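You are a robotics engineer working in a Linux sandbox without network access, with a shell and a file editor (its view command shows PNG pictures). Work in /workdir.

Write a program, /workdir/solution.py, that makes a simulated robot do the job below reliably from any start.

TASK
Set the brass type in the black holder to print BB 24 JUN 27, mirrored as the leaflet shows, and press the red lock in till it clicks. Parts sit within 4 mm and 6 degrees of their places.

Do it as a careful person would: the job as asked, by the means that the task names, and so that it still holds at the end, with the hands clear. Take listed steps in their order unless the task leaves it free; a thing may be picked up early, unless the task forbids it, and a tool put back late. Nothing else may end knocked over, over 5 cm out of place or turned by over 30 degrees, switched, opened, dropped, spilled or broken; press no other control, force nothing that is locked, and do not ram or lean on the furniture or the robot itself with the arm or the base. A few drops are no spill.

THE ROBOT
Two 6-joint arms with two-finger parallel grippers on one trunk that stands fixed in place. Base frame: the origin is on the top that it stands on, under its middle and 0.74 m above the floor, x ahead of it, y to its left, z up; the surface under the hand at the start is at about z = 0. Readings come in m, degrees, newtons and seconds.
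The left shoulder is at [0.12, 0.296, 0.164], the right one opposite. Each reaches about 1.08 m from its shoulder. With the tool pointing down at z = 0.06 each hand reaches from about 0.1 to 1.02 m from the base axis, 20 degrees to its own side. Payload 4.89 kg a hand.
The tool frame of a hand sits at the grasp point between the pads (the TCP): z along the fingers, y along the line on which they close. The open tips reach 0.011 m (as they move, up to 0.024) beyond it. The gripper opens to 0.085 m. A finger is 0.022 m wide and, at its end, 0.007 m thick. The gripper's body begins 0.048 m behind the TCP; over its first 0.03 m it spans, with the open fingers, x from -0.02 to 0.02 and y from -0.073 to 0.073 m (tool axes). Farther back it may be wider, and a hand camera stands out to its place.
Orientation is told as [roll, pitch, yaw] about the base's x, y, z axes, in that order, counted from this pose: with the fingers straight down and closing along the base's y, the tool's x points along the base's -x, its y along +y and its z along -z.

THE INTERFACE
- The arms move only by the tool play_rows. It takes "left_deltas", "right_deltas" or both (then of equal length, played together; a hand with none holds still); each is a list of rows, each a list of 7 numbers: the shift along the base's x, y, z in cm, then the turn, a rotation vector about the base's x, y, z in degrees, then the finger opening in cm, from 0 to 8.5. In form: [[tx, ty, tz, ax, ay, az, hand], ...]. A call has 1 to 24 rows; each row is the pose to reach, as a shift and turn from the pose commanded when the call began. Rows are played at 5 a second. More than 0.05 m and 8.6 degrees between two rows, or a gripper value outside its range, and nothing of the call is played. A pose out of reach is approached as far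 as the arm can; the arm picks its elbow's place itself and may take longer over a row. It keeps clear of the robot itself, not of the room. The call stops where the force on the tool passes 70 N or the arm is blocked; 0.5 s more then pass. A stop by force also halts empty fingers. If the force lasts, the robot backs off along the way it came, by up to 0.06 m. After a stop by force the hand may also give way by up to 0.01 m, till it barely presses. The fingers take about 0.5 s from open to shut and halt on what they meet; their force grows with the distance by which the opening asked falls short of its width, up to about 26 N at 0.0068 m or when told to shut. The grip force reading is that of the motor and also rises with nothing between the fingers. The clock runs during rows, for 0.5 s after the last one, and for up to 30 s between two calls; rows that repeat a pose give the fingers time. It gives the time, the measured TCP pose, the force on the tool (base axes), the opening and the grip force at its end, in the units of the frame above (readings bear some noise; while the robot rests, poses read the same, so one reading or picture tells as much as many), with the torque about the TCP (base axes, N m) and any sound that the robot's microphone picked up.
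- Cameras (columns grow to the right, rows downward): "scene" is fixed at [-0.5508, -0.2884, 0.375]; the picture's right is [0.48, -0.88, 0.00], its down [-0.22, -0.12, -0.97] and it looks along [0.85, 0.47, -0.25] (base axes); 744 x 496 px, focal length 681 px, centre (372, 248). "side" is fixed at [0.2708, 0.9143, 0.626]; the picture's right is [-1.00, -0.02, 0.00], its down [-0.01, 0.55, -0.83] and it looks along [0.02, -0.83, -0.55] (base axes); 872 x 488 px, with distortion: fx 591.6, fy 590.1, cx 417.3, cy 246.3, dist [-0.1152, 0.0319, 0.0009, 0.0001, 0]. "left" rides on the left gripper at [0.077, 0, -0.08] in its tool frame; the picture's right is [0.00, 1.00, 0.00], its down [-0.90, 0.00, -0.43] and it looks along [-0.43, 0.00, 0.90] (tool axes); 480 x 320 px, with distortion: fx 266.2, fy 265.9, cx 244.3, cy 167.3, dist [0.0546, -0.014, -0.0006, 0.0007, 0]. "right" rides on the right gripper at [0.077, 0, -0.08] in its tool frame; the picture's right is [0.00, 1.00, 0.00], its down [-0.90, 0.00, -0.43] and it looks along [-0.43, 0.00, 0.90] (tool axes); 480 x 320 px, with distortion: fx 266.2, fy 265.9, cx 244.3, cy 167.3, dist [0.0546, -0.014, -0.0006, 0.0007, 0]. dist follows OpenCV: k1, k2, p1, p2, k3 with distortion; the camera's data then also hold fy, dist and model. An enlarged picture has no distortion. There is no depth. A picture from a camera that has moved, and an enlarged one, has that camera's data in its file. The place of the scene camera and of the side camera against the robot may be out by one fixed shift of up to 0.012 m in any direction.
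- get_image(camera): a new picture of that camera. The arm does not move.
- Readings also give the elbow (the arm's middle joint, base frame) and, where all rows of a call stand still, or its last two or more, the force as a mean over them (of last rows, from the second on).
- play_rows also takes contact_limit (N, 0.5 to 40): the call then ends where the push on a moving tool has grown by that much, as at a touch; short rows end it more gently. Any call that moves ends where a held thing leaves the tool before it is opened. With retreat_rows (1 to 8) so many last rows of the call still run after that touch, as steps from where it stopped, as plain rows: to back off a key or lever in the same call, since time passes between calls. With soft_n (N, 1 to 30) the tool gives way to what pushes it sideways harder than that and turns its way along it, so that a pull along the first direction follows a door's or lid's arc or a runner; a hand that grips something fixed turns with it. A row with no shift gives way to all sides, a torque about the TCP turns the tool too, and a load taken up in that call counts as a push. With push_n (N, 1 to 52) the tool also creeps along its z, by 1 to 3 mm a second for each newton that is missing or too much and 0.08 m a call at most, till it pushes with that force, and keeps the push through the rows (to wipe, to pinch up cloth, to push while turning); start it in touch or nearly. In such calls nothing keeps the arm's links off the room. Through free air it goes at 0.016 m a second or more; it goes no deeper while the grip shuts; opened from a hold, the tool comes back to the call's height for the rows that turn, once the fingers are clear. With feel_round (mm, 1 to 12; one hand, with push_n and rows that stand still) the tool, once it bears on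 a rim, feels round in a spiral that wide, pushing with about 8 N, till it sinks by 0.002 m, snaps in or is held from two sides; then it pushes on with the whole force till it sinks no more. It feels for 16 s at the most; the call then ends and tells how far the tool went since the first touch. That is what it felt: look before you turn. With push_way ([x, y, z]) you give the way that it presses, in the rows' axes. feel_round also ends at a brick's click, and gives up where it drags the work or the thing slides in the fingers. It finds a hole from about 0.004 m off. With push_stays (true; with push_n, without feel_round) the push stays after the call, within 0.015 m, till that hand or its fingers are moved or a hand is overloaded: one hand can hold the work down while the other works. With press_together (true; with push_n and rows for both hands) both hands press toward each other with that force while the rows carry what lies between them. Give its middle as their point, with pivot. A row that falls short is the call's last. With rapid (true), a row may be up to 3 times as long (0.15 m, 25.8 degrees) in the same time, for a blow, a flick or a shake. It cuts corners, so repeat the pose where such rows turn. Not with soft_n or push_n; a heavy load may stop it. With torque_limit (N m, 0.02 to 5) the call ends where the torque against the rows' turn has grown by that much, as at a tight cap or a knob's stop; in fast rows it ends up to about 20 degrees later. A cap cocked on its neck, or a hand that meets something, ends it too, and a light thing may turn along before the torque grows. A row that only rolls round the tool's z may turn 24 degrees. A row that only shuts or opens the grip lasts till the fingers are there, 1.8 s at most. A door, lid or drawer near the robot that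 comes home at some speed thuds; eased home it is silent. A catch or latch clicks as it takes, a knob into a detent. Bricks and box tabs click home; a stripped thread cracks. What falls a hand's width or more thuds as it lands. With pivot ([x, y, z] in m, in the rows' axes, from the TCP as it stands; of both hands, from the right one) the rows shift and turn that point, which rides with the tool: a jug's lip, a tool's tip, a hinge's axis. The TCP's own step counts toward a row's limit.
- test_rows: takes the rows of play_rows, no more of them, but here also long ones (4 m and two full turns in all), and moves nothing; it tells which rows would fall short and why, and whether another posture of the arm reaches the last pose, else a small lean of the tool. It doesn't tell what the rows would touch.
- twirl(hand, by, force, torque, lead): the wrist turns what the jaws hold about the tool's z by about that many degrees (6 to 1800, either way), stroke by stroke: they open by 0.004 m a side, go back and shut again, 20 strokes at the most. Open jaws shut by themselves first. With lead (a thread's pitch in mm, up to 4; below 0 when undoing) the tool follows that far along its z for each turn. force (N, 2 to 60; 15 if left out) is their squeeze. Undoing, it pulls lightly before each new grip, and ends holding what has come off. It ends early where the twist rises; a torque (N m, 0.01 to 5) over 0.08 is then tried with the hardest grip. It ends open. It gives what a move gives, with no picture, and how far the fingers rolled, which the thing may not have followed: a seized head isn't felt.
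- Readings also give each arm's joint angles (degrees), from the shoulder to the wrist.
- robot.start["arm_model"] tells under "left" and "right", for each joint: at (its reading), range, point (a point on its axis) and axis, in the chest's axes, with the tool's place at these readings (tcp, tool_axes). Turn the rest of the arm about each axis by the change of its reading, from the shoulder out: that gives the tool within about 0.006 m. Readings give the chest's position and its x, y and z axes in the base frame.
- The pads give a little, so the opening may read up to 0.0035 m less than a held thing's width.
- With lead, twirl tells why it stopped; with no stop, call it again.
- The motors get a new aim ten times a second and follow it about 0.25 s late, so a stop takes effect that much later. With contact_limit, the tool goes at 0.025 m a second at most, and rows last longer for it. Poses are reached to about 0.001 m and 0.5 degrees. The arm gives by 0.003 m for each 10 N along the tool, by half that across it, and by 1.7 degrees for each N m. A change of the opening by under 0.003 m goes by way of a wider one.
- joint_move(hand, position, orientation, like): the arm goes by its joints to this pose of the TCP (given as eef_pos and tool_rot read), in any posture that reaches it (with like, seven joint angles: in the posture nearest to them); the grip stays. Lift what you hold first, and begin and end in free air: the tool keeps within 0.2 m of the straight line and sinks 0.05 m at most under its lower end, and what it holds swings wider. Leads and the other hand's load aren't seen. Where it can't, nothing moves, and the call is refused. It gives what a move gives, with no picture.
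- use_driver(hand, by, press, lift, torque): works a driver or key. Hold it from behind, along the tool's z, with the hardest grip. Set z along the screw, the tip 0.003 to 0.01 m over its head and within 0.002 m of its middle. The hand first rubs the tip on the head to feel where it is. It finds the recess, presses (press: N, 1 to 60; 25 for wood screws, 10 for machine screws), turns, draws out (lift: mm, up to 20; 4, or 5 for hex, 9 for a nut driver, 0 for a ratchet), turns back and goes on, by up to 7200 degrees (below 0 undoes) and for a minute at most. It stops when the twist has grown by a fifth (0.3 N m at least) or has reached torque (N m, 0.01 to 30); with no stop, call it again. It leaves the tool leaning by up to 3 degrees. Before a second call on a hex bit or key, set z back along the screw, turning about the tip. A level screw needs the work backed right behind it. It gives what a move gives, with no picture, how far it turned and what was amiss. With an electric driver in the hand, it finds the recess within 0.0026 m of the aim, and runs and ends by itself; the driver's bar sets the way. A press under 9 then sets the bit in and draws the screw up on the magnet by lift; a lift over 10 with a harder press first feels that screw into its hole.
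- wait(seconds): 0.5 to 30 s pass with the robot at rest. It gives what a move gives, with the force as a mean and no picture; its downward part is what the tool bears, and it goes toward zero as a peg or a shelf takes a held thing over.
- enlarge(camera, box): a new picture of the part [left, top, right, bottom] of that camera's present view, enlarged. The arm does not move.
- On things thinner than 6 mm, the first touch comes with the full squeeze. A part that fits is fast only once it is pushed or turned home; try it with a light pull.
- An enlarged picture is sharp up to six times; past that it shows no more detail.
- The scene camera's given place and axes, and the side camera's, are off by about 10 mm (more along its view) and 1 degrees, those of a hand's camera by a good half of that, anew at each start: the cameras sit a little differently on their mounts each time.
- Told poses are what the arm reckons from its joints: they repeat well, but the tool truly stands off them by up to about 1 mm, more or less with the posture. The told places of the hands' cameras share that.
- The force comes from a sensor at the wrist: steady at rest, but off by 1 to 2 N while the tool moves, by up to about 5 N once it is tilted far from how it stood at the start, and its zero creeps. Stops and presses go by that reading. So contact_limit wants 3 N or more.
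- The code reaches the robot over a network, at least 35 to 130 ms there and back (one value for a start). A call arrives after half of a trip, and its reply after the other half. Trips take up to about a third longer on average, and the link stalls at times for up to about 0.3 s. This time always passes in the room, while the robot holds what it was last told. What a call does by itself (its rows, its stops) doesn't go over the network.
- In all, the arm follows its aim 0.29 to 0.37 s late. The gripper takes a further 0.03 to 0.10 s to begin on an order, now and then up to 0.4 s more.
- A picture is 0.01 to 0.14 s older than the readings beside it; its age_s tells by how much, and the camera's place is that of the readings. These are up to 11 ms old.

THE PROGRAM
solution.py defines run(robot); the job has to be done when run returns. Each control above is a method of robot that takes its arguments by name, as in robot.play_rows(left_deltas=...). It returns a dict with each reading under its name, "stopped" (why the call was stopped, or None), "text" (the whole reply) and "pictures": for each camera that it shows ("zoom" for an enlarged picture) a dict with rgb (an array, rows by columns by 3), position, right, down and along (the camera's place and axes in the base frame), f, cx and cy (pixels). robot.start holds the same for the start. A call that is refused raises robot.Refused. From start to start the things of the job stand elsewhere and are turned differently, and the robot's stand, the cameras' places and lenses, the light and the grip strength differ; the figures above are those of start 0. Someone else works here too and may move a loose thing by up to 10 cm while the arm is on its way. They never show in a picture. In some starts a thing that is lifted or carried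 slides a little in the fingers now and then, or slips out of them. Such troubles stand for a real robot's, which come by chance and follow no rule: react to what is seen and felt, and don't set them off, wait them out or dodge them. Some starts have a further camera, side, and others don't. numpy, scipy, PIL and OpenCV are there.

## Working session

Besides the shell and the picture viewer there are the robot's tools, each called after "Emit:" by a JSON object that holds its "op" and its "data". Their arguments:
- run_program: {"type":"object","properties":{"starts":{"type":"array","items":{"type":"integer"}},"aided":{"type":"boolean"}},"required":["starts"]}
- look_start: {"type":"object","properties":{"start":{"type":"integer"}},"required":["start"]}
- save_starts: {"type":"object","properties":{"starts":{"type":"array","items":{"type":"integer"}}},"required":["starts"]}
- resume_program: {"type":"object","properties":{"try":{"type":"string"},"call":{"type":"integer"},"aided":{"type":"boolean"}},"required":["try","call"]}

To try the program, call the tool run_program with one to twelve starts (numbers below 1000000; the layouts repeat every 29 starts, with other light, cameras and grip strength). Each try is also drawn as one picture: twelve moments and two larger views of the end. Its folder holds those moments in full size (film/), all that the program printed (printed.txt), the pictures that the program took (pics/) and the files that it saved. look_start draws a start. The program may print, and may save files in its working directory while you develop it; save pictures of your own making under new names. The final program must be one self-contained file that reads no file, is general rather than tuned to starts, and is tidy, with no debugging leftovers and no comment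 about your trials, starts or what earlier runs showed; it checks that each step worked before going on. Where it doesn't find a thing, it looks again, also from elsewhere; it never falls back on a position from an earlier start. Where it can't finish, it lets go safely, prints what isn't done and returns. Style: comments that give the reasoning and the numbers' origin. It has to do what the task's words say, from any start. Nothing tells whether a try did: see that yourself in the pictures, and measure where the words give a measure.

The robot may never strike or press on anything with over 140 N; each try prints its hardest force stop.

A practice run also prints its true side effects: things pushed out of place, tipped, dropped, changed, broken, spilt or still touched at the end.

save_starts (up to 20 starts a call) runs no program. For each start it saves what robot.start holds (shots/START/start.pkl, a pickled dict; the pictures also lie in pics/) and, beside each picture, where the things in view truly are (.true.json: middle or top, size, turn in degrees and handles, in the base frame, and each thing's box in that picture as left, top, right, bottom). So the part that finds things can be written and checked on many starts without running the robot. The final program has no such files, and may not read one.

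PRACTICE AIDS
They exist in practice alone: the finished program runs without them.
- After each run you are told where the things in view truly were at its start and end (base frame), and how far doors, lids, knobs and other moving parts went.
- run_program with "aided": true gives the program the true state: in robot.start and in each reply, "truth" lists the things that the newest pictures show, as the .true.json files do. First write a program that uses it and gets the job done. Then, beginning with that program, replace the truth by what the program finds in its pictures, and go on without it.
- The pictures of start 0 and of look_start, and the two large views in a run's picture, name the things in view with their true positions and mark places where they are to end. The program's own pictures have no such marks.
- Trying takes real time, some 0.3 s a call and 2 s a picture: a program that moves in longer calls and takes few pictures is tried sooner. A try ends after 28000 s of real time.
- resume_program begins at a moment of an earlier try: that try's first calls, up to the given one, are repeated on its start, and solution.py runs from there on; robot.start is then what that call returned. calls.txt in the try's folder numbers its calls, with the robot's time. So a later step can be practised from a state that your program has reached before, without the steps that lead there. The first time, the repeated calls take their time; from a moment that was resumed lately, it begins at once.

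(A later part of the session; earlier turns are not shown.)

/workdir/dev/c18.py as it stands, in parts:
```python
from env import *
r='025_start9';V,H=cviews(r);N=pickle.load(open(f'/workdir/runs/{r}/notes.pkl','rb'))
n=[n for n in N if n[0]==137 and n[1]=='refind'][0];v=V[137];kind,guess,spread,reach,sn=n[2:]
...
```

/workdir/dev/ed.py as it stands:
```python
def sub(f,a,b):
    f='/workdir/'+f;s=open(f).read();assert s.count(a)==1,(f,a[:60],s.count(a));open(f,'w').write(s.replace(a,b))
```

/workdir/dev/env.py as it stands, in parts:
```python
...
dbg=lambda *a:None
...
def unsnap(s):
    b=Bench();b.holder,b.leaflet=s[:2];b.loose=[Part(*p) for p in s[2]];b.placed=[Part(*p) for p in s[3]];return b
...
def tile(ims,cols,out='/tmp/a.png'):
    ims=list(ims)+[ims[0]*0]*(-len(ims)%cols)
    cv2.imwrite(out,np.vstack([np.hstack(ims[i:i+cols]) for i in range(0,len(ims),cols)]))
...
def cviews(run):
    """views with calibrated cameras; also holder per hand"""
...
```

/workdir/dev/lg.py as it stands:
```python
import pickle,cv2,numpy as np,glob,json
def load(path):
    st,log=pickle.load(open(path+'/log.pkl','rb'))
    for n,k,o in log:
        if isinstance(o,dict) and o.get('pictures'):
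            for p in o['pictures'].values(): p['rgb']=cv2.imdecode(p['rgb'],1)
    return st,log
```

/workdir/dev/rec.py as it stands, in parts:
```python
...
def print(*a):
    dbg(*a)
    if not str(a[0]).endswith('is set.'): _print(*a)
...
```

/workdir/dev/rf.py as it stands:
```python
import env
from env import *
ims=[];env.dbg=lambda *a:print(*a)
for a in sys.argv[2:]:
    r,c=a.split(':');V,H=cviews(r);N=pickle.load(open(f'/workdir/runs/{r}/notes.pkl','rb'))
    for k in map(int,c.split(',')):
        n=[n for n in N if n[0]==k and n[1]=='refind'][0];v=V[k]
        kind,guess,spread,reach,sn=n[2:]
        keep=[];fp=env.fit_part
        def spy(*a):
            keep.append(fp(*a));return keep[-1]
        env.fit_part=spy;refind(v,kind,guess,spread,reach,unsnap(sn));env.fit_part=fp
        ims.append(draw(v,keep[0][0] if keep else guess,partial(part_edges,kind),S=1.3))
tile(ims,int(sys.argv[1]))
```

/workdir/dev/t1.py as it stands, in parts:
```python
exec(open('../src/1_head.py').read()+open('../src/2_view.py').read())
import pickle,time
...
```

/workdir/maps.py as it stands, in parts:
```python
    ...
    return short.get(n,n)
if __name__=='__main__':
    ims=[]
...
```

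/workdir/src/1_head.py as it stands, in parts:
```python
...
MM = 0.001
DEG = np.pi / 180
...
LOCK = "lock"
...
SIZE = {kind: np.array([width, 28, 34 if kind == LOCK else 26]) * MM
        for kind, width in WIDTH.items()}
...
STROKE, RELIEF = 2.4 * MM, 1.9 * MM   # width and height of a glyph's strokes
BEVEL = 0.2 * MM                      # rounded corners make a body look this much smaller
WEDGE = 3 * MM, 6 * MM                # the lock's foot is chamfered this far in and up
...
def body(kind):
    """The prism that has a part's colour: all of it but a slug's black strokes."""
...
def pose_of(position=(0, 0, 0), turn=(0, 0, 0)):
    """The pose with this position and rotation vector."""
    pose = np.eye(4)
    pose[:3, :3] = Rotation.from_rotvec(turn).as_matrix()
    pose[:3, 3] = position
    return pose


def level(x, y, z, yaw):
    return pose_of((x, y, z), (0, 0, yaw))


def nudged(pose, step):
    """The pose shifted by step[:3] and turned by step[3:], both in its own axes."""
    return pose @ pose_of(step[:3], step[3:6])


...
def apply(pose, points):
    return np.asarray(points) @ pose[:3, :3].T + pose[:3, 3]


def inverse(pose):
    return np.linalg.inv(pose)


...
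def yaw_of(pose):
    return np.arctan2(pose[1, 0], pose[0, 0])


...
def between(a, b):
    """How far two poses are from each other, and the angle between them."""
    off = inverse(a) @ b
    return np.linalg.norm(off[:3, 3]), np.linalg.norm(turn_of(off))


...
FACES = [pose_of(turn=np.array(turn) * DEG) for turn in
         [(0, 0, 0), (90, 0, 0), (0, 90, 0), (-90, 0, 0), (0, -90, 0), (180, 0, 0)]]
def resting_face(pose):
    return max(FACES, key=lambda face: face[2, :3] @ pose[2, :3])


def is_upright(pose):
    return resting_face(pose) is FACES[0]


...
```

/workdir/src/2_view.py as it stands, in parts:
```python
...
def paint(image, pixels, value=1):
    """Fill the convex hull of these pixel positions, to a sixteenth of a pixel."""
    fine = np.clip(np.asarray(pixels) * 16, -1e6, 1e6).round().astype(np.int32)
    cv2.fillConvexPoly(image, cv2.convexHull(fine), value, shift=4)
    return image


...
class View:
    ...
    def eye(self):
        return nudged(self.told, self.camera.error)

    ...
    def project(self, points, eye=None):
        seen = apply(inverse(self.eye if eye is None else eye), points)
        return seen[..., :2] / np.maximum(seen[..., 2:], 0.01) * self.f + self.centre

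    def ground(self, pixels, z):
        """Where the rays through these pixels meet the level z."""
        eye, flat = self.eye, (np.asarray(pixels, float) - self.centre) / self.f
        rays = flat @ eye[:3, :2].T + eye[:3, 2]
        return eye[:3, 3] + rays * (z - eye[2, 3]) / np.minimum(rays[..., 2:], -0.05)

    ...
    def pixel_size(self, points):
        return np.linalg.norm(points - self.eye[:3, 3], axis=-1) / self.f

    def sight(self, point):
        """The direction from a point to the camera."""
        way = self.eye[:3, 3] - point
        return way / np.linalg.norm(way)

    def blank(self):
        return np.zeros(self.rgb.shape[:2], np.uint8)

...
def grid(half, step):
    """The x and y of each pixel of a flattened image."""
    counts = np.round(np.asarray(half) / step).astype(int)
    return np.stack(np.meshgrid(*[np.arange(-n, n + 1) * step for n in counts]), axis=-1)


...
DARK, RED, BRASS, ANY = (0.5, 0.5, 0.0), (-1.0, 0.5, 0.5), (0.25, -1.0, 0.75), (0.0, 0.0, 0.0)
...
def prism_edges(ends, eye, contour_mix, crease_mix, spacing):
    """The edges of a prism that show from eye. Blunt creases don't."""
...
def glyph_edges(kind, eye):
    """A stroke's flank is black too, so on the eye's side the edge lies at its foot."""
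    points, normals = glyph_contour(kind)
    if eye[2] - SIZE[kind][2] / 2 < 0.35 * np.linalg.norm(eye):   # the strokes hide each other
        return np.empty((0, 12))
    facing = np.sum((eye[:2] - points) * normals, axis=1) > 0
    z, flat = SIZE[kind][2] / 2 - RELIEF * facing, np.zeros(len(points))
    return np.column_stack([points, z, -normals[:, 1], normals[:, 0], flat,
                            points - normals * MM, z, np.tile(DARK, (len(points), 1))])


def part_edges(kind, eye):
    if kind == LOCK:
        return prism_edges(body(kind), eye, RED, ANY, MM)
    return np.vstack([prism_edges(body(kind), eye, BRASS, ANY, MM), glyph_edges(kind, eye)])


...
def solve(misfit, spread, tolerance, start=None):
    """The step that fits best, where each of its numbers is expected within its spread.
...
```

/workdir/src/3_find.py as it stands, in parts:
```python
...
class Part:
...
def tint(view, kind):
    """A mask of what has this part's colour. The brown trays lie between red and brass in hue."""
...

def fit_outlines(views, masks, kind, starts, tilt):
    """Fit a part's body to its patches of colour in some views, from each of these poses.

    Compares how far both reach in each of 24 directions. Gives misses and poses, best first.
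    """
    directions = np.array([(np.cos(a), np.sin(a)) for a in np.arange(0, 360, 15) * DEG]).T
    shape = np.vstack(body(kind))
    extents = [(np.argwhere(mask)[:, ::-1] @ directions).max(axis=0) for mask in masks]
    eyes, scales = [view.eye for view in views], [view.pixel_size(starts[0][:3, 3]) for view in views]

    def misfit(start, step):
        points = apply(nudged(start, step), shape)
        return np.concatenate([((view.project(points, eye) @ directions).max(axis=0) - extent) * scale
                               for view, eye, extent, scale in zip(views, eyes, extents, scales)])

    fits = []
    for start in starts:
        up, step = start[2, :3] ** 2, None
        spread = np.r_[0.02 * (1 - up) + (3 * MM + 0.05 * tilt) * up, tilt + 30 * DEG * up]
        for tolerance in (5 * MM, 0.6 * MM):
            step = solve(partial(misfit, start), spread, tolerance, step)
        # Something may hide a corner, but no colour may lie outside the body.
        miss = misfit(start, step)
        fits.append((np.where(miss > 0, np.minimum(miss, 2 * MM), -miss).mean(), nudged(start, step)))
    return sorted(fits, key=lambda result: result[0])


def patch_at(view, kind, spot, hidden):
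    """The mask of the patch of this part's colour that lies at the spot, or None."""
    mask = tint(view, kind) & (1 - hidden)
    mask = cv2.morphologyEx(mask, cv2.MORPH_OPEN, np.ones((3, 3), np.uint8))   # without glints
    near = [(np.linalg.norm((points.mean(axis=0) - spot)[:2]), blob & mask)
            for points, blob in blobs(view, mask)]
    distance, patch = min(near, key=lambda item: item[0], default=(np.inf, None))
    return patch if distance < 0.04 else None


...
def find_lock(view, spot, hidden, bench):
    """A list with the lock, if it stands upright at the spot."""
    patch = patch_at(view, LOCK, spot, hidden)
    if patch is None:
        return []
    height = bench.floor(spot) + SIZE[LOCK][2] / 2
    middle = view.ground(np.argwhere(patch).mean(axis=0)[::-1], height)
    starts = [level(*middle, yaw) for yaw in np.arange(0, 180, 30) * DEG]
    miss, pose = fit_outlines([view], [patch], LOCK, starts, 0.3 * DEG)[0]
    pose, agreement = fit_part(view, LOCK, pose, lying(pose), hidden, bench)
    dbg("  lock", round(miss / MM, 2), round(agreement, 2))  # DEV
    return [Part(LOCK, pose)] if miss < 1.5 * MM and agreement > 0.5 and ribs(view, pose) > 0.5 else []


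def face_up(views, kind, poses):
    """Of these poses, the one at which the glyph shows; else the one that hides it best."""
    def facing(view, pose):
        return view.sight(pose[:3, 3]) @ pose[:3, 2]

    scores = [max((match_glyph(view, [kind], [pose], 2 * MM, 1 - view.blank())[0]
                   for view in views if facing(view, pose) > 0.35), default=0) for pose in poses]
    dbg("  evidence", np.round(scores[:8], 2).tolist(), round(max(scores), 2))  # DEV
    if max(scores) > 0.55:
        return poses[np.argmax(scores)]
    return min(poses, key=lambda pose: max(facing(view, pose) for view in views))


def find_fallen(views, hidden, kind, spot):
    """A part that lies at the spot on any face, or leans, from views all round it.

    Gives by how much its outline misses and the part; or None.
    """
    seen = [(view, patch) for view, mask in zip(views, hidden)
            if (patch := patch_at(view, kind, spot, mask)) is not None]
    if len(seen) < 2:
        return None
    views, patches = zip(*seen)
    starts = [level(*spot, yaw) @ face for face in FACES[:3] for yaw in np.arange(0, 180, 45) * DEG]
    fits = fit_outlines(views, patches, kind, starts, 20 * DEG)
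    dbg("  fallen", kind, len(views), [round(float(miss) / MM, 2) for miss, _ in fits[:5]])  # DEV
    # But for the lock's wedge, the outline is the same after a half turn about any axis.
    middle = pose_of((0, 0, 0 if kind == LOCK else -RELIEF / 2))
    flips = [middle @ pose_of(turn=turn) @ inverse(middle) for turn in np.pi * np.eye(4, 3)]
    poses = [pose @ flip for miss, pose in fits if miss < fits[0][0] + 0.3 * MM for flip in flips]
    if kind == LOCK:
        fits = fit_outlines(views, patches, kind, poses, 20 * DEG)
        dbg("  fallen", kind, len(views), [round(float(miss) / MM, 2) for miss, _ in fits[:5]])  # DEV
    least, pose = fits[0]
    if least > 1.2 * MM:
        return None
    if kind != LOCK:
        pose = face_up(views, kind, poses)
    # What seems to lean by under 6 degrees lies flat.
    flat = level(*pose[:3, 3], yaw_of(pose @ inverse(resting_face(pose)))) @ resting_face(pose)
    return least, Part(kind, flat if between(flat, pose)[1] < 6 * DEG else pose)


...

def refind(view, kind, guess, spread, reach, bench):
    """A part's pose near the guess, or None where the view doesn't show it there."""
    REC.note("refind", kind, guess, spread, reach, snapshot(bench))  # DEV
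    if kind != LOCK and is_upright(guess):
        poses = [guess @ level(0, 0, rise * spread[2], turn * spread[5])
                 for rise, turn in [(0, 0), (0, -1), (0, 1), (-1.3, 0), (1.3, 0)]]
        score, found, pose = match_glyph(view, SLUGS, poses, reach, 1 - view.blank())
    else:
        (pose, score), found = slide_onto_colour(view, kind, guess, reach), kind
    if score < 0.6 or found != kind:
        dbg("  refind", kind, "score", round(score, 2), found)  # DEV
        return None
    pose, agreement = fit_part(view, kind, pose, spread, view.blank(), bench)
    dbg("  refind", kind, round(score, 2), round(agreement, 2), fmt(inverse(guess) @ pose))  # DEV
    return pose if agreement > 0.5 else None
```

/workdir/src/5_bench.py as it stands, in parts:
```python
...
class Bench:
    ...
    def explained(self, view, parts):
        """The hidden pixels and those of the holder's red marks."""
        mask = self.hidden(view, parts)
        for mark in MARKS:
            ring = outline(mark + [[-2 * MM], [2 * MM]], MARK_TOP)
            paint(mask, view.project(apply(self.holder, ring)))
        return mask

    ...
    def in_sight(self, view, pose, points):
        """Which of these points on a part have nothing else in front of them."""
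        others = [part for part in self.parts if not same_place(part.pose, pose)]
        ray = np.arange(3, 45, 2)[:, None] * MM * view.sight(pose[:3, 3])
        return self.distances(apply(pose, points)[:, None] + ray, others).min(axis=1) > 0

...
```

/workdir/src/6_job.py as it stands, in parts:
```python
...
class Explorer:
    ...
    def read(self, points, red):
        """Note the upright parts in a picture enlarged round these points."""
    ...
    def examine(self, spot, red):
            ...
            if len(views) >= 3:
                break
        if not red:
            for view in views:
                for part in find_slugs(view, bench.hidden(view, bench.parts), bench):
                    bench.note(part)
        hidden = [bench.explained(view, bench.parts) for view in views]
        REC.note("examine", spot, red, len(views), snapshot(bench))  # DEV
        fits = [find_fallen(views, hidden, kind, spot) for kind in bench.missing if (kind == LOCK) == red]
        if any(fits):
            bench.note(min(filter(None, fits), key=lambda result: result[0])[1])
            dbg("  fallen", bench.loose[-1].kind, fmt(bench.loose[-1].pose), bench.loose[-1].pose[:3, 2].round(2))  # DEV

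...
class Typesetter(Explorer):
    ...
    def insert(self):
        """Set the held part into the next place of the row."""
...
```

```bash
cd /workdir; sed -n '/BB slipped/,$p' runs/028_start34/dev.txt | cut -c1-150 | head -40; for s in 29 30 32 33 35 36; do echo == $s; grep -B3 -A6 "no longer" runs/028_start$s/dev.txt | grep "score\|found\|fallen . (\|fallen .. (\|fallen ... (\|refind.*(\[" | cut -c1-110; done
```

```text
[226] Trying again: BB slipped out of the fingers.
[228] search ['BB']
[233]   unread [(False, [331.0, 3.0])]
[256]   fallen BB 7 [1.54, 1.58, 1.73, 1.87, 1.89]
[260]   unread [(False, [328.0, -5.0])]
[282]   fallen BB 7 [1.47, 1.56, 1.69, 1.7, 1.72]
[286]   unread [(False, [331.0, 4.0])]
[290]   unread [(False, [331.0, 4.0])]
[294]   unread [(False, [331.0, 1.0])]
[301]   unread [(False, [318.0, -6.0])]
[305]   unread [(False, [332.0, -12.0])]
[309]   unread [(False, [332.0, 1.0])]
[315]   unread [(False, [325.0, -9.0])]
[319]   unread [(False, [329.0, -0.0])]
[322]   unread []
[325]   unread []
[329]   unread [(False, [329.0, 4.0])]
[335]   unread [(False, [330.0, -10.0])]
[339]   unread [(False, [330.0, 1.0])]
[342]   unread []
[345]   unread []
[349]   unread [(False, [328.0, -4.0])]
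[349] Giving up: BB could not be found.
[352] Not done: still to be set are BB, lock.
== 29
[277]   refind JUN 0.87 0.55 ([0.79, 2.66, -0.76], [-1.19, -0.99, -0.08])
[280]   refind JUN 0.88 0.43 ([-0.16, -0.53, -2.25], [-0.08, -0.12, 0.02])
[286]   found 2 ([219.69, 83.27, 14.62], [-0.55, -0.49, -107.31])
[315]   fallen JUN ([201.55, 22.89, 14.15], [-49.49, 93.68, -93.68]) [ 0.83 -0.56  0.  ]
[379]   refind 4 score 0.44 4
[382]   refind 4 score 0.46 4
[388]   found 4 ([146.11, 169.58, 16.62], [0.55, -0.57, 162.02])
[391]   refind 7 0.95 0.85 ([0.59, -0.19, 0.11], [-0.03, 0.33, 0.09])
[392]   refind 2 0.94 0.78 ([1.06, -0.54, 0.48], [0.01, -0.03, 0.01])
== 30
[90]   refind 7 0.93 1.0 ([-0.28, -0.59, -1.45], [-0.08, 0.04, -0.23])
[93]   refind 7 score 0.48 4
[99]   found 7 ([397.6, -199.21, 15.94], [-0.13, -0.49, -164.53])
[102]   refind 7 0.93 0.97 ([-0.62, 1.29, -2.15], [-0.17, -0.13, -0.19])
[105]   refind 7 0.9 1.0 ([-0.19, -0.12, -0.62], [-0.1, 0.1, 0.09])
[369]   refind 2 0.82 0.85 ([-0.28, -5.25, 1.09], [-0.59, 0.11, -0.09])
[372]   refind 2 score 0.61 4
[378]   found 2 ([232.46, -12.28, 24.4], [-0.07, -0.03, -127.48])
[381]   refind 7 0.95 0.91 ([0.59, -0.2, 0.79], [0.01, 0.28, 0.44])
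[382]   refind 2 0.93 0.91 ([0.88, 0.15, 0.55], [0.05, -0.06, 0.7])
[572]   refind BB score 0.42 7
[575]   refind BB 0.94 0.45 ([-3.2, 0.18, -3.62], [-0.04, 0.0, -0.73])
[605]   fallen BB ([237.91, -74.95, 20.94], [136.65, -117.16, -0.0]) [-0. -0. -1.]
[610]   refind 7 0.95 0.92 ([0.58, -0.18, 0.8], [-0.01, 0.28, 0.47])
[702]   refind BB 0.84 0.44 ([-0.38, 0.57, -3.84], [-0.11, -0.4, -0.02])
[760]   fallen BB ([180.2, -78.94, 13.69], [87.79, 23.34, 23.34]) [ 0.5  -0.87  0.  ]
[763]   refind 7 0.95 0.92 ([0.59, -0.32, 0.79], [0.02, 0.28, 0.42])
== 32
[126]   refind 2 score 0.49 7
[129]   refind 2 score 0.27 4
[135]   found 2 ([450.42, 189.73, 14.87], [-0.59, -0.5, -96.41])
[138]   refind 7 0.95 0.85 ([0.72, -0.85, 0.82], [0.2, -0.37, 0.56])
[139]   refind 2 score 0.49 7
== 33
[88]   refind 7 0.93 1.0 ([0.04, -1.31, 1.1], [-0.05, 0.01, 0.12])
[91]   refind 7 score 0.28 JAN
[97]   found 7 ([417.05, 101.33, 15.39], [0.23, -0.17, -143.11])
[97]   found 4 ([396.03, 60.74, 14.75], [0.44, 0.23, 130.96])
[100]   refind 7 0.94 0.99 ([-1.01, 0.8, -1.33], [-0.16, -0.52, 0.04])
[199]   refind 4 0.9 0.62 ([1.29, 0.43, -0.33], [0.23, -0.63, -0.03])
[202]   refind 4 0.87 0.45 ([-1.5, 0.13, -0.31], [-0.22, -0.45, 0.02])
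[221]   fallen 4 ([447.96, -25.04, 8.24], [18.25, -88.65, 18.25]) [-0.92 -0.4   0.  ]
[225]   refind 7 0.95 0.94 ([0.55, -0.04, 0.57], [0.05, 0.3, 0.48])
== 35
[89]   refind 7 0.94 1.0 ([-0.99, -0.04, -1.4], [0.04, 0.15, -0.1])
[92]   refind 7 score 0.33 3
[98]   found 7 ([465.87, 33.15, 14.65], [0.15, -0.13, -113.08])
[101]   refind 7 0.95 0.78 ([1.78, -2.4, 2.05], [-0.17, 0.06, -0.09])
[104]   refind 7 0.93 0.86 ([-0.01, -0.13, -1.01], [-0.47, -0.04, 0.14])
[138]   refind 7 0.89 0.73 ([-0.36, 7.7, 0.22], [0.04, -0.07, 0.02])
[141]   refind 7 0.78 0.48 ([0.16, -2.96, -2.38], [0.15, 0.51, 0.05])
[166]   fallen 7 ([412.49, -70.62, 13.93], [54.35, -88.63, -88.63]) [-0.89  0.45  0.  ]
== 36
[240]   refind JUN 0.86 0.34 ([-0.02, 1.61, -1.82], [-0.02, -0.22, -0.03])
[268]   fallen JUN ([238.54, -20.23, 21.43], [69.18, 69.35, -69.18]) [ 0. -1.  0.]
[271]   refind 7 0.95 0.82 ([1.17, 0.1, 0.48], [-0.01, 0.35, -0.03])
```

```bash
cd /workdir/dev; python3 rf.py 3 028_start29:280,382 028_start30:372,575,702 028_start33:202 028_start35:138,141 028_start36:240 | cut -c1-100
```

```text
  refind JUN 0.88 0.42 ([-0.15, -0.4, -0.36], [-0.09, 0.0, 0.0])
  refind 4 score 0.46 4
  refind 2 score 0.61 4
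  refind BB 0.94 0.44 ([-3.2, 0.17, -3.62], [-0.04, 0.0, -0.72])
  refind BB 0.85 0.44 ([-0.38, 0.7, -3.9], [-0.05, -0.41, -0.03])
  refind 4 0.87 0.55 ([-1.51, 0.13, -0.16], [-0.32, -0.46, 0.01])
  refind 7 0.89 0.73 ([-0.34, 7.7, 0.23], [0.04, -0.08, 0.02])
  refind 7 0.78 0.49 ([0.16, -2.97, -2.38], [0.15, 0.5, 0.05])
  refind JUN 0.86 0.33 ([-0.01, 1.62, -1.78], [0.01, -0.29, -0.08])
```

View /tmp/a.png

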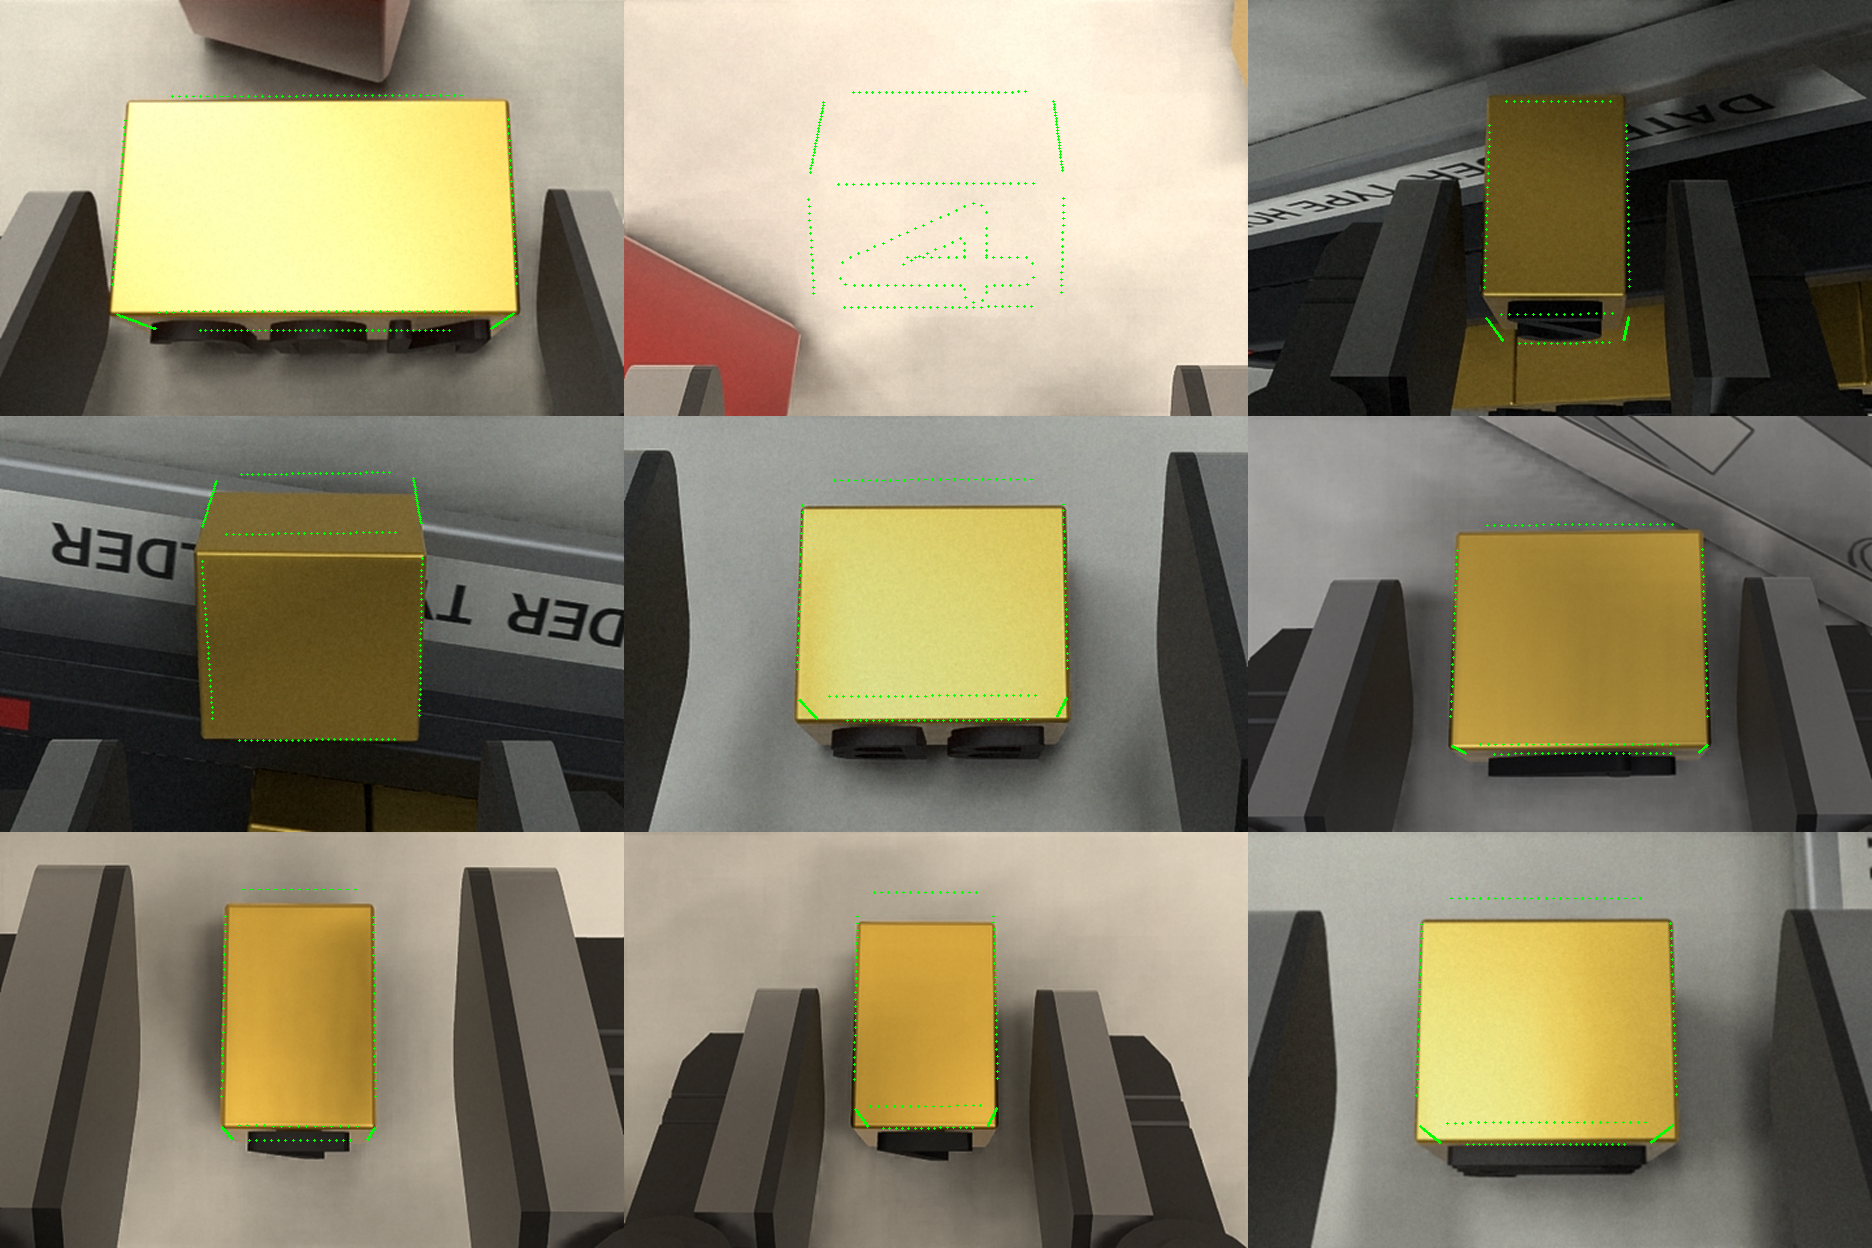

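```bash
cd /workdir/dev; cat > ex.py <<'E'
# replay an examination: ex.py RUN CALL [KIND]
import env
from env import *
def exam(r,k):
    V,H=cviews(r);N=pickle.load(open(f'/workdir/runs/{r}/notes.pkl','rb'))
    n=[n for n in N if n[0]==k and n[1]=='examine'][0];spot,red,cnt,sn=n[2:]
    vs=[V[c] for c in sorted(V) if c<=k][-cnt:]
    return vs,spot,red,unsnap(sn)
if __name__=='__main__':
    vs,spot,red,b=exam(sys.argv[1],int(sys.argv[2]));env.dbg=print
    ims=[]
    for v in vs:
        h=b.explained(v,b.parts);im=v.rgb[...,::-1].copy()
        p=patch_at(v,LOCK if red else '2',spot,h)
        if p is not None:cv2.drawContours(im,cv2.findContours(p,cv2.RETR_EXTERNAL,cv2.CHAIN_APPROX_NONE)[0],-1,(255,0,0),1)
        ims.append(im)
    tile(ims,4)
E
python3 ex.py 028_start34 256
```

```text
(no output)
```

View /tmp/a.png

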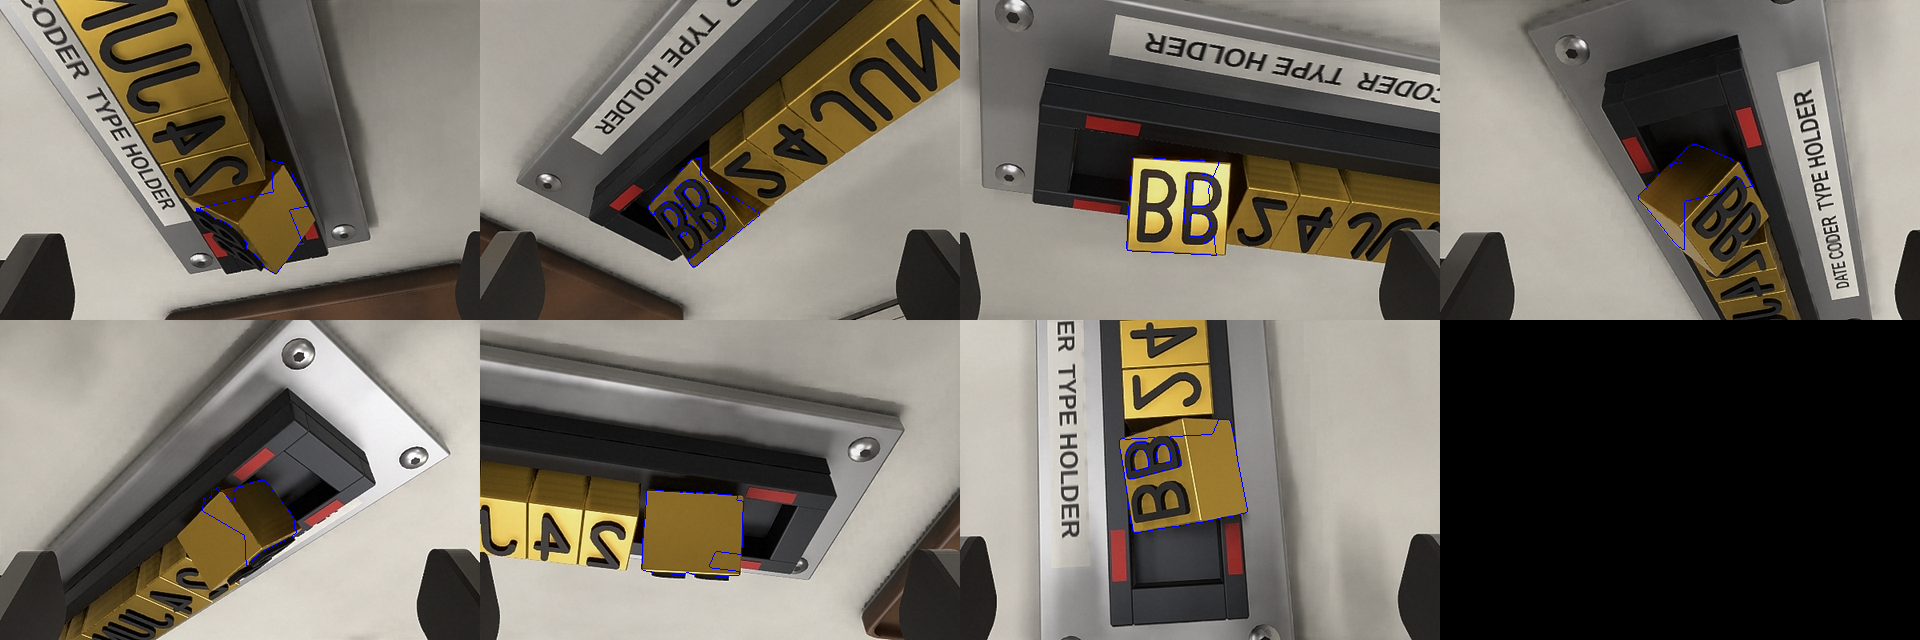

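```bash
cd /workdir; cat > dev/exall.py <<'E'
# replay all examinations; saves results for comparison
import env
from env import *
from ex import exam
import inspect,os
out={};old=pickle.load(open('/tmp/ex_old.pkl','rb')) if os.path.exists('/tmp/ex_old.pkl') else {}
for path in sorted(glob.glob('/workdir/runs/'+sys.argv[1]+'_start*')):
    r=path.split('/')[-1];N=[n for n in pickle.load(open(path+'/notes.pkl','rb')) if n[1]=='examine']
    if r in('026_start15','026_start17'):N=N[:3]
    if not N:continue
    V,H=cviews(r)
    for n in N:
        k=n[0];spot,red,cnt,sn=n[2:];b=unsnap(sn);vs=[V[c] for c in sorted(V) if c<=k][-cnt:]
        hid=[b.explained(v,b.parts) for v in vs]
        for kind in b.missing:
            if (kind==LOCK)!=red:continue
            L=[];env.dbg=lambda *a:L.append(a[-1] if 'fallen' in a[0] else a[-1]);t=time.time()
            f=find_fallen(vs,hid,kind,spot,*[b]*('bench' in inspect.signature(find_fallen).parameters))
            out[r,k,kind]=f and (f[0],f[1].pose)
            o=old.get((r,k,kind))
            d=o and f and between(o[1],f[1].pose)
            if old and not(d and d[0]<1.5*MM and d[1]<4*DEG and f[0]<0.6*MM):print(r,k,kind,cnt,L,'old',o and round(o[0]/MM,2),d and (round(d[0]/MM,1),round(d[1]/DEG)),f and f[1].pose[2].round(2).tolist(),round(time.time()-t,1))
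print(len(out),np.percentile([v[0]/MM for v in out.values() if v],[50,90,100]).round(2))
pickle.dump(out,open('/tmp/ex_new.pkl','wb'))
E
cd dev; rm -f /tmp/ex_old.pkl; time python3 exall.py '02[3-8]'; cp /tmp/ex_new.pkl /tmp/ex_old.pkl; cd ..
cat > /tmp/e.py <<'E'
import sys;sys.path.insert(0,'/workdir/dev')
from ed import sub
s=open('/workdir/src/3_find.py').read()
a=s.index('def fit_outlines');b=s.index('def patch_at')
s=s[:a]+'''def fit_outlines(sightings, kind, starts, tilt, bench):
    """Fit a part's body to its patches of colour, from each of these poses.

    A sighting is a view, the patch in it and its hidden pixels. Body and patch are compared
    by how far they reach in 24 directions. Gives misses and poses, the best first.
    """
    directions = np.array([(np.cos(a), np.sin(a)) for a in np.arange(0, 360, 15) * DEG]).T
    shape = np.vstack(body(kind))
    views, patches, hidden = zip(*sightings)
    eyes = [view.eye for view in views]
    scales = np.array([[view.pixel_size(starts[0][:3, 3])] for view in views])
    extents = [(np.argwhere(patch)[:, ::-1] @ directions).max(axis=0) for patch in patches]

    def pixels(pose):
        return np.array([view.project(apply(pose, shape), eye) for view, eye in zip(views, eyes)])

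    def shown(pose):
        """For each view and direction, whether the corner that reaches farthest is in sight."""
        flags = []
        for view, mask, at in zip(views, hidden, pixels(pose).astype(np.float32)):
            clear = cv2.remap(1 - mask, at[None], None, cv2.INTER_NEAREST)[0] > 0
            flags.append((clear & bench.in_sight(view, pose, shape))[np.argmax(at @ directions, 0)])
        return np.array(flags)

    def misfit(start, strict, step):
        """The body may reach past the colour where it is hidden; the colour never past the body."""
        miss = ((pixels(nudged(start, step)) @ directions).max(axis=1) - extents) * scales
        return np.where(strict | (miss < 0), miss, 0.1 * miss).ravel()

    fits = []
    for start in starts:
        up, step, strict = start[2, :3] ** 2, None, True
        spread = np.r_[0.02 * (1 - up) + (3 * MM + 0.05 * tilt) * up, tilt + 30 * DEG * up]
        for tolerance in (5 * MM, 1.5 * MM, 0.6 * MM):
            step = solve(partial(misfit, start, strict), spread, tolerance, step)
            strict = shown(nudged(start, step))
        miss = misfit(start, strict, step)
        fits.append((np.abs(np.minimum(miss, 2 * MM)).mean(), nudged(start, step)))
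    return sorted(fits, key=lambda result: result[0])


'''+s[b:]
a=s.index('def find_fallen');b=s.index('def refind')
s=s[:a]+'''def find_fallen(views, hidden, kind, spot, bench):
    """A part that lies at the spot on any face, or leans, from views all round it.

    Gives by how much its outline misses and the part; or None.
    """
    sightings = [(view, patch, mask) for view, mask in zip(views, hidden)
                 if (patch := patch_at(view, kind, spot, mask)) is not None]
    if len(sightings) < 2:
        return None
    starts = [level(*spot, yaw) @ face for face in FACES[:3] for yaw in np.arange(0, 180, 45) * DEG]
    fits = fit_outlines(sightings, kind, starts, 20 * DEG, bench)
    dbg("  fallen", kind, len(sightings), [round(float(miss) / MM, 2) for miss, _ in fits[:5]])  # DEV
    # But for the lock's wedge, the outline is the same after a half turn about any axis.
    middle = pose_of((0, 0, 0 if kind == LOCK else -RELIEF / 2))
    flips = [middle @ pose_of(turn=turn) @ inverse(middle) for turn in np.pi * np.eye(4, 3)]
    poses = [pose @ flip for miss, pose in fits if miss < fits[0][0] + 0.3 * MM for flip in flips]
    if kind == LOCK:
        fits = fit_outlines(sightings, kind, poses, 20 * DEG, bench)
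        dbg("  fallen", kind, len(sightings), [round(float(miss) / MM, 2) for miss, _ in fits[:5]])  # DEV
    least, pose = fits[0]
    if least > 1.2 * MM:
        return None
    if kind != LOCK:
        pose = face_up(views, kind, poses)
    # What seems to lean by under 6 degrees lies flat.
    flat = level(*pose[:3, 3], yaw_of(pose @ inverse(resting_face(pose)))) @ resting_face(pose)
    return least, Part(kind, flat if between(flat, pose)[1] < 6 * DEG else pose)


def slide_onto_colour(view, kind, guess, reach):
    """The guess, shifted on its level to where it covers most of its colour; and that share."""
    span = int(reach / view.pixel_size(guess[:3, 3]))
    shape = paint(view.blank(), view.project(apply(guess, np.vstack(body(kind)))))
    # A face that mirrors the light shows white. That counts too, but is not enough by itself.
    colour = np.pad(np.maximum(tint(view, kind), 0.55 * (view.rgb[..., 0] >= 250)), span)
    shares = cv2.matchTemplate(np.float32(colour), np.float32(shape) / max(shape.sum(), 1),
                               cv2.TM_CCORR)
    # Where black strokes leave the place open, the least shift wins.
    _, most, _, at = cv2.minMaxLoc(shares - 0.06 * np.linalg.norm(grid((1, 1), 1 / span), axis=2))
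    middle = view.ground(view.project(guess[:3, 3]) + at - span, guess[2, 3])
    return pose_of(middle - guess[:3, 3]) @ guess, most


'''+s[b:]
open('/workdir/src/3_find.py','w').write(s)
sub('src/3_find.py','fit_outlines([view], [patch], LOCK, starts, 0.3 * DEG)[0]','fit_outlines([(view, patch, hidden)], LOCK, starts, 0.3 * DEG, bench)[0]')
sub('src/3_find.py','    if kind != LOCK and is_upright(guess):\n','    if kind != LOCK and view.facing(guess) > LEGIBLE:\n')
sub('src/3_find.py','''    def facing(view, pose):
        return view.sight(pose[:3, 3]) @ pose[:3, 2]

''','')
sub('src/3_find.py','if facing(view, pose) > 0.35)','if view.facing(pose) > LEGIBLE)')
sub('src/3_find.py','max(facing(view, pose) for','max(view.facing(pose) for')
sub('src/2_view.py','''    def blank(self):''','''    def facing(self, pose):
        """The sine of the angle at which the camera looks onto a part's top."""
        return self.sight(pose[:3, 3]) @ pose[:3, 2]

    def blank(self):''')
sub('src/2_view.py','''    if eye[2] - SIZE[kind][2] / 2 < 0.35 * np.linalg.norm(eye):   # the strokes hide each other
        return np.empty((0, 12))
''','')
sub('src/2_view.py','''    return np.vstack([prism_edges(body(kind), eye, BRASS, ANY, MM), glyph_edges(kind, eye)])
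''','''    edges = prism_edges(body(kind), eye, BRASS, ANY, MM)
    if eye[2] > LEGIBLE * np.linalg.norm(eye):
        return np.vstack([edges, glyph_edges(kind, eye)])
    # At a lower angle the strokes hide each other, and the face's contour behind them.
    top = body(kind)[..., 2].max()
    return edges[(eye[2] < top) | (edges[:, 2] < top - 0.1 * MM) | ~edges[:, 9:].any(axis=1)]
''')
sub('src/1_head.py','''BEVEL = 0.2''','''LEGIBLE = np.sin(27 * DEG)            # from lower down, the strokes' flanks run together
BEVEL = 0.2''')
sub('src/6_job.py','find_fallen(views, hidden, kind, spot) for','find_fallen(views, hidden, kind, spot, bench) for')
E
python3 /tmp/e.py; cd dev; time python3 exall.py '02[3-8]'; python3 rf.py 3 028_start29:280,382 028_start30:372,575,702 028_start33:202 028_start35:138,141 028_start36:240 026_start15:308 026_start17:403,406 | cut -c1-100
```

```text
Traceback (most recent call last):
  File "/workdir/dev/exall.py", line 13, in <module>
    k=n[0];spot,red,cnt,sn=n[2:];b=unsnap(sn);vs=[V[c] for c in sorted(V) if c<=k][-cnt:]
           ^^^^^^^^^^^^^^^
ValueError: too many values to unpack (expected 4)

real	0m1.044s
user	0m1.139s
sys	0m0.088s
cp: cannot stat '/tmp/ex_new.pkl': No such file or directory
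Traceback (most recent call last):
  File "/workdir/dev/exall.py", line 13, in <module>
    k=n[0];spot,red,cnt,sn=n[2:];b=unsnap(sn);vs=[V[c] for c in sorted(V) if c<=k][-cnt:]
           ^^^^^^^^^^^^^^^
ValueError: too many values to unpack (expected 4)

real	0m0.887s
user	0m1.035s
sys	0m0.056s
Traceback (most recent call last):
  File "/workdir/dev/rf.py", line 12, in <module>
    env.fit_part=spy;refind(v,kind,guess,spread,reach,unsnap(sn));env.fit_part=fp
                     ~~~~~~^^^^^^^^^^^^^^^^^^^^^^^^^^^^^^^^^^^^^^
  File "<string>", line 867, in refind
  File "<string>", line 851, in slide_onto_colour
cv2.error: OpenCV(4.12.0) /io/opencv/modules/imgproc/src/templmatch.cpp:1168: error: (-215:Assertion failed) (depth == CV_8U || depth == CV_32F) && type == _templ.type() && _img.dims() <= 2 in function 'matchTemplate'
```

```bash
cd /workdir; python3 - <<'E'
import sys;sys.path.insert(0,'/workdir/dev')
from ed import sub
sub('src/3_find.py','''    shares = cv2.matchTemplate(np.float32(colour), np.float32(shape) / max(shape.sum(), 1),
                               cv2.TM_CCORR)
''','''    covered = cv2.matchTemplate(np.float32(colour), np.float32(shape), cv2.TM_CCORR)
''')
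sub('src/3_find.py','''    _, most, _, at = cv2.minMaxLoc(shares - 0.06 * np.linalg.norm(grid((1, 1), 1 / span), axis=2))
''','''    shift = np.linalg.norm(grid((1, 1), 1 / span), axis=2)
    _, most, _, at = cv2.minMaxLoc(covered / max(shape.sum(), 1) - 0.06 * shift)
''')
import glob,re,ast,pickle,numpy as np
from scipy.spatial.transform import Rotation
old={}
for p in glob.glob('runs/02[5-8]_start*'):
    L=open(p+'/dev.txt').read()
    for m in re.finditer(r'\[(\d+)\]   fallen (\w+) (\(.*\))',L):
        a,b=ast.literal_eval(m[3]);T=np.eye(4);T[:3,3]=np.array(a)/1000;T[:3,:3]=Rotation.from_rotvec(b,degrees=True).as_matrix()
        old[p[5:],int(m[1]),m[2]]=(float(re.findall(rf'\[{m[1]}\]   fallen {m[2]} \d+ \[([\d.]+)',L)[-1])/1000,T)
pickle.dump(old,open('/tmp/ex_old.pkl','wb'));print(len(old))
E
cd dev; time python3 exall.py '02[5-8]'; python3 rf.py 3 028_start29:280,382 028_start30:372,575,702 028_start33:202 028_start35:138,141 028_start36:240 026_start15:308 026_start17:403,406 | cut -c1-100
```

```text
85
028_start33 418 lock 7 [[0.32, 0.32, 1.14, 1.14, 1.5], [0.33, 0.33, 0.33, 0.33, 0.59]] old 0.33 (np.float64(0.0), 180) [-1.0, 0.0, 0.0, 0.01] 0.8
028_start34 256 BB 7 [[0.51, 0.97, 0.98, 1.26, 1.34], 0.92] old None None [-0.02, 0.65, 0.76, 0.03] 0.5
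028_start34 282 BB 7 [[0.52, 0.89, 0.93, 0.93, 0.98], 0.89] old None None [-0.01, 0.65, 0.76, 0.03] 0.5
028_start36 191 JUN 4 [[0.63, 0.63, 1.13, 1.14, 1.8], 0.22] old 0.63 (np.float64(0.0), 0) [1.0, 0.0, 0.0, 0.02] 0.3
45 [0.34 0.5  0.63]
  refind JUN 0.94 0.68 ([-0.14, -0.31, -0.26], [0.17, -0.03, -0.04])
  refind 4 score 0.46 4
  refind 2 0.9 0.81 ([0.46, 0.27, -0.89], [0.04, 0.03, -0.6])
  refind BB 0.96 0.57 ([-0.53, 0.06, -4.48], [0.02, -0.2, 0.81])
  refind BB 0.9 0.73 ([-0.39, 0.97, -1.47], [0.05, -0.26, -0.01])
  refind 4 0.95 0.88 ([-3.1, 0.27, 0.12], [0.46, 0.16, -0.03])
  refind 7 0.95 0.62 ([-0.02, -0.14, 0.27], [0.0, 0.0, -0.0])
  refind 7 0.86 0.81 ([0.11, -3.64, -0.29], [0.02, -0.07, -0.0])
  refind JUN 0.91 0.74 ([-0.09, 1.59, -0.01], [0.11, 0.01, -0.0])
  refind 4 0.69 0.74 ([2.46, 0.05, -0.75], [-0.19, -0.01, 0.01])
  refind 2 0.95 0.74 ([-1.16, -1.03, -1.59], [0.64, -0.01, 0.0])
  refind 2 0.94 0.74 ([1.05, -0.19, 0.1], [0.01, 0.02, -0.0])
real	0m33.769s
user	0m34.092s
sys	0m0.411s
```

```bash
cd /workdir/dev; sed -n '/^\[531\]/,/^\[605\]/p' ../runs/028_start30/dev.txt | grep -v "  at \|refind [0-9J]" | cut -c1-140; python3 rf.py 3 028_start30:575,702 028_start33:202 028_start35:138,141 026_start15:308 >/dev/null; python3 -c "
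import cv2;a=cv2.imread('/tmp/a.png');cv2.imwrite('/tmp/a.png',cv2.resize(a,None,fx=.75,fy=.75,interpolation=cv2.INTER_AREA))"
```

```text
[531] Trying again: BB slipped out of the fingers.
[533] search ['BB']
[538]   unread [(False, [238.0, -78.0])]
[562]   fallen BB 7 [0.72, 0.73, 0.84, 0.86, 0.98]
[562]   evidence [0.0, 0.0, 0.34, 0.26, 0.0, 0.0, 0.34, 0.26] 0.34
[562]   fallen BB ([238.07, -74.9, 20.88], [179.39, 14.76, 0.0]) [ 0. -0. -1.]
[572]   refind BB score 0.42 7
[573] pick BB left 3 0 0.028000000000000004 3
[575]   refind BB 0.94 0.45 ([-3.2, 0.18, -3.62], [-0.04, 0.0, -0.73])
[575] Trying again: BB is no longer where it was seen.
[576] search ['BB']
[581]   unread [(False, [240.0, -77.0])]
[605]   fallen BB 7 [0.73, 0.73, 0.83, 0.84, 1.0]
```

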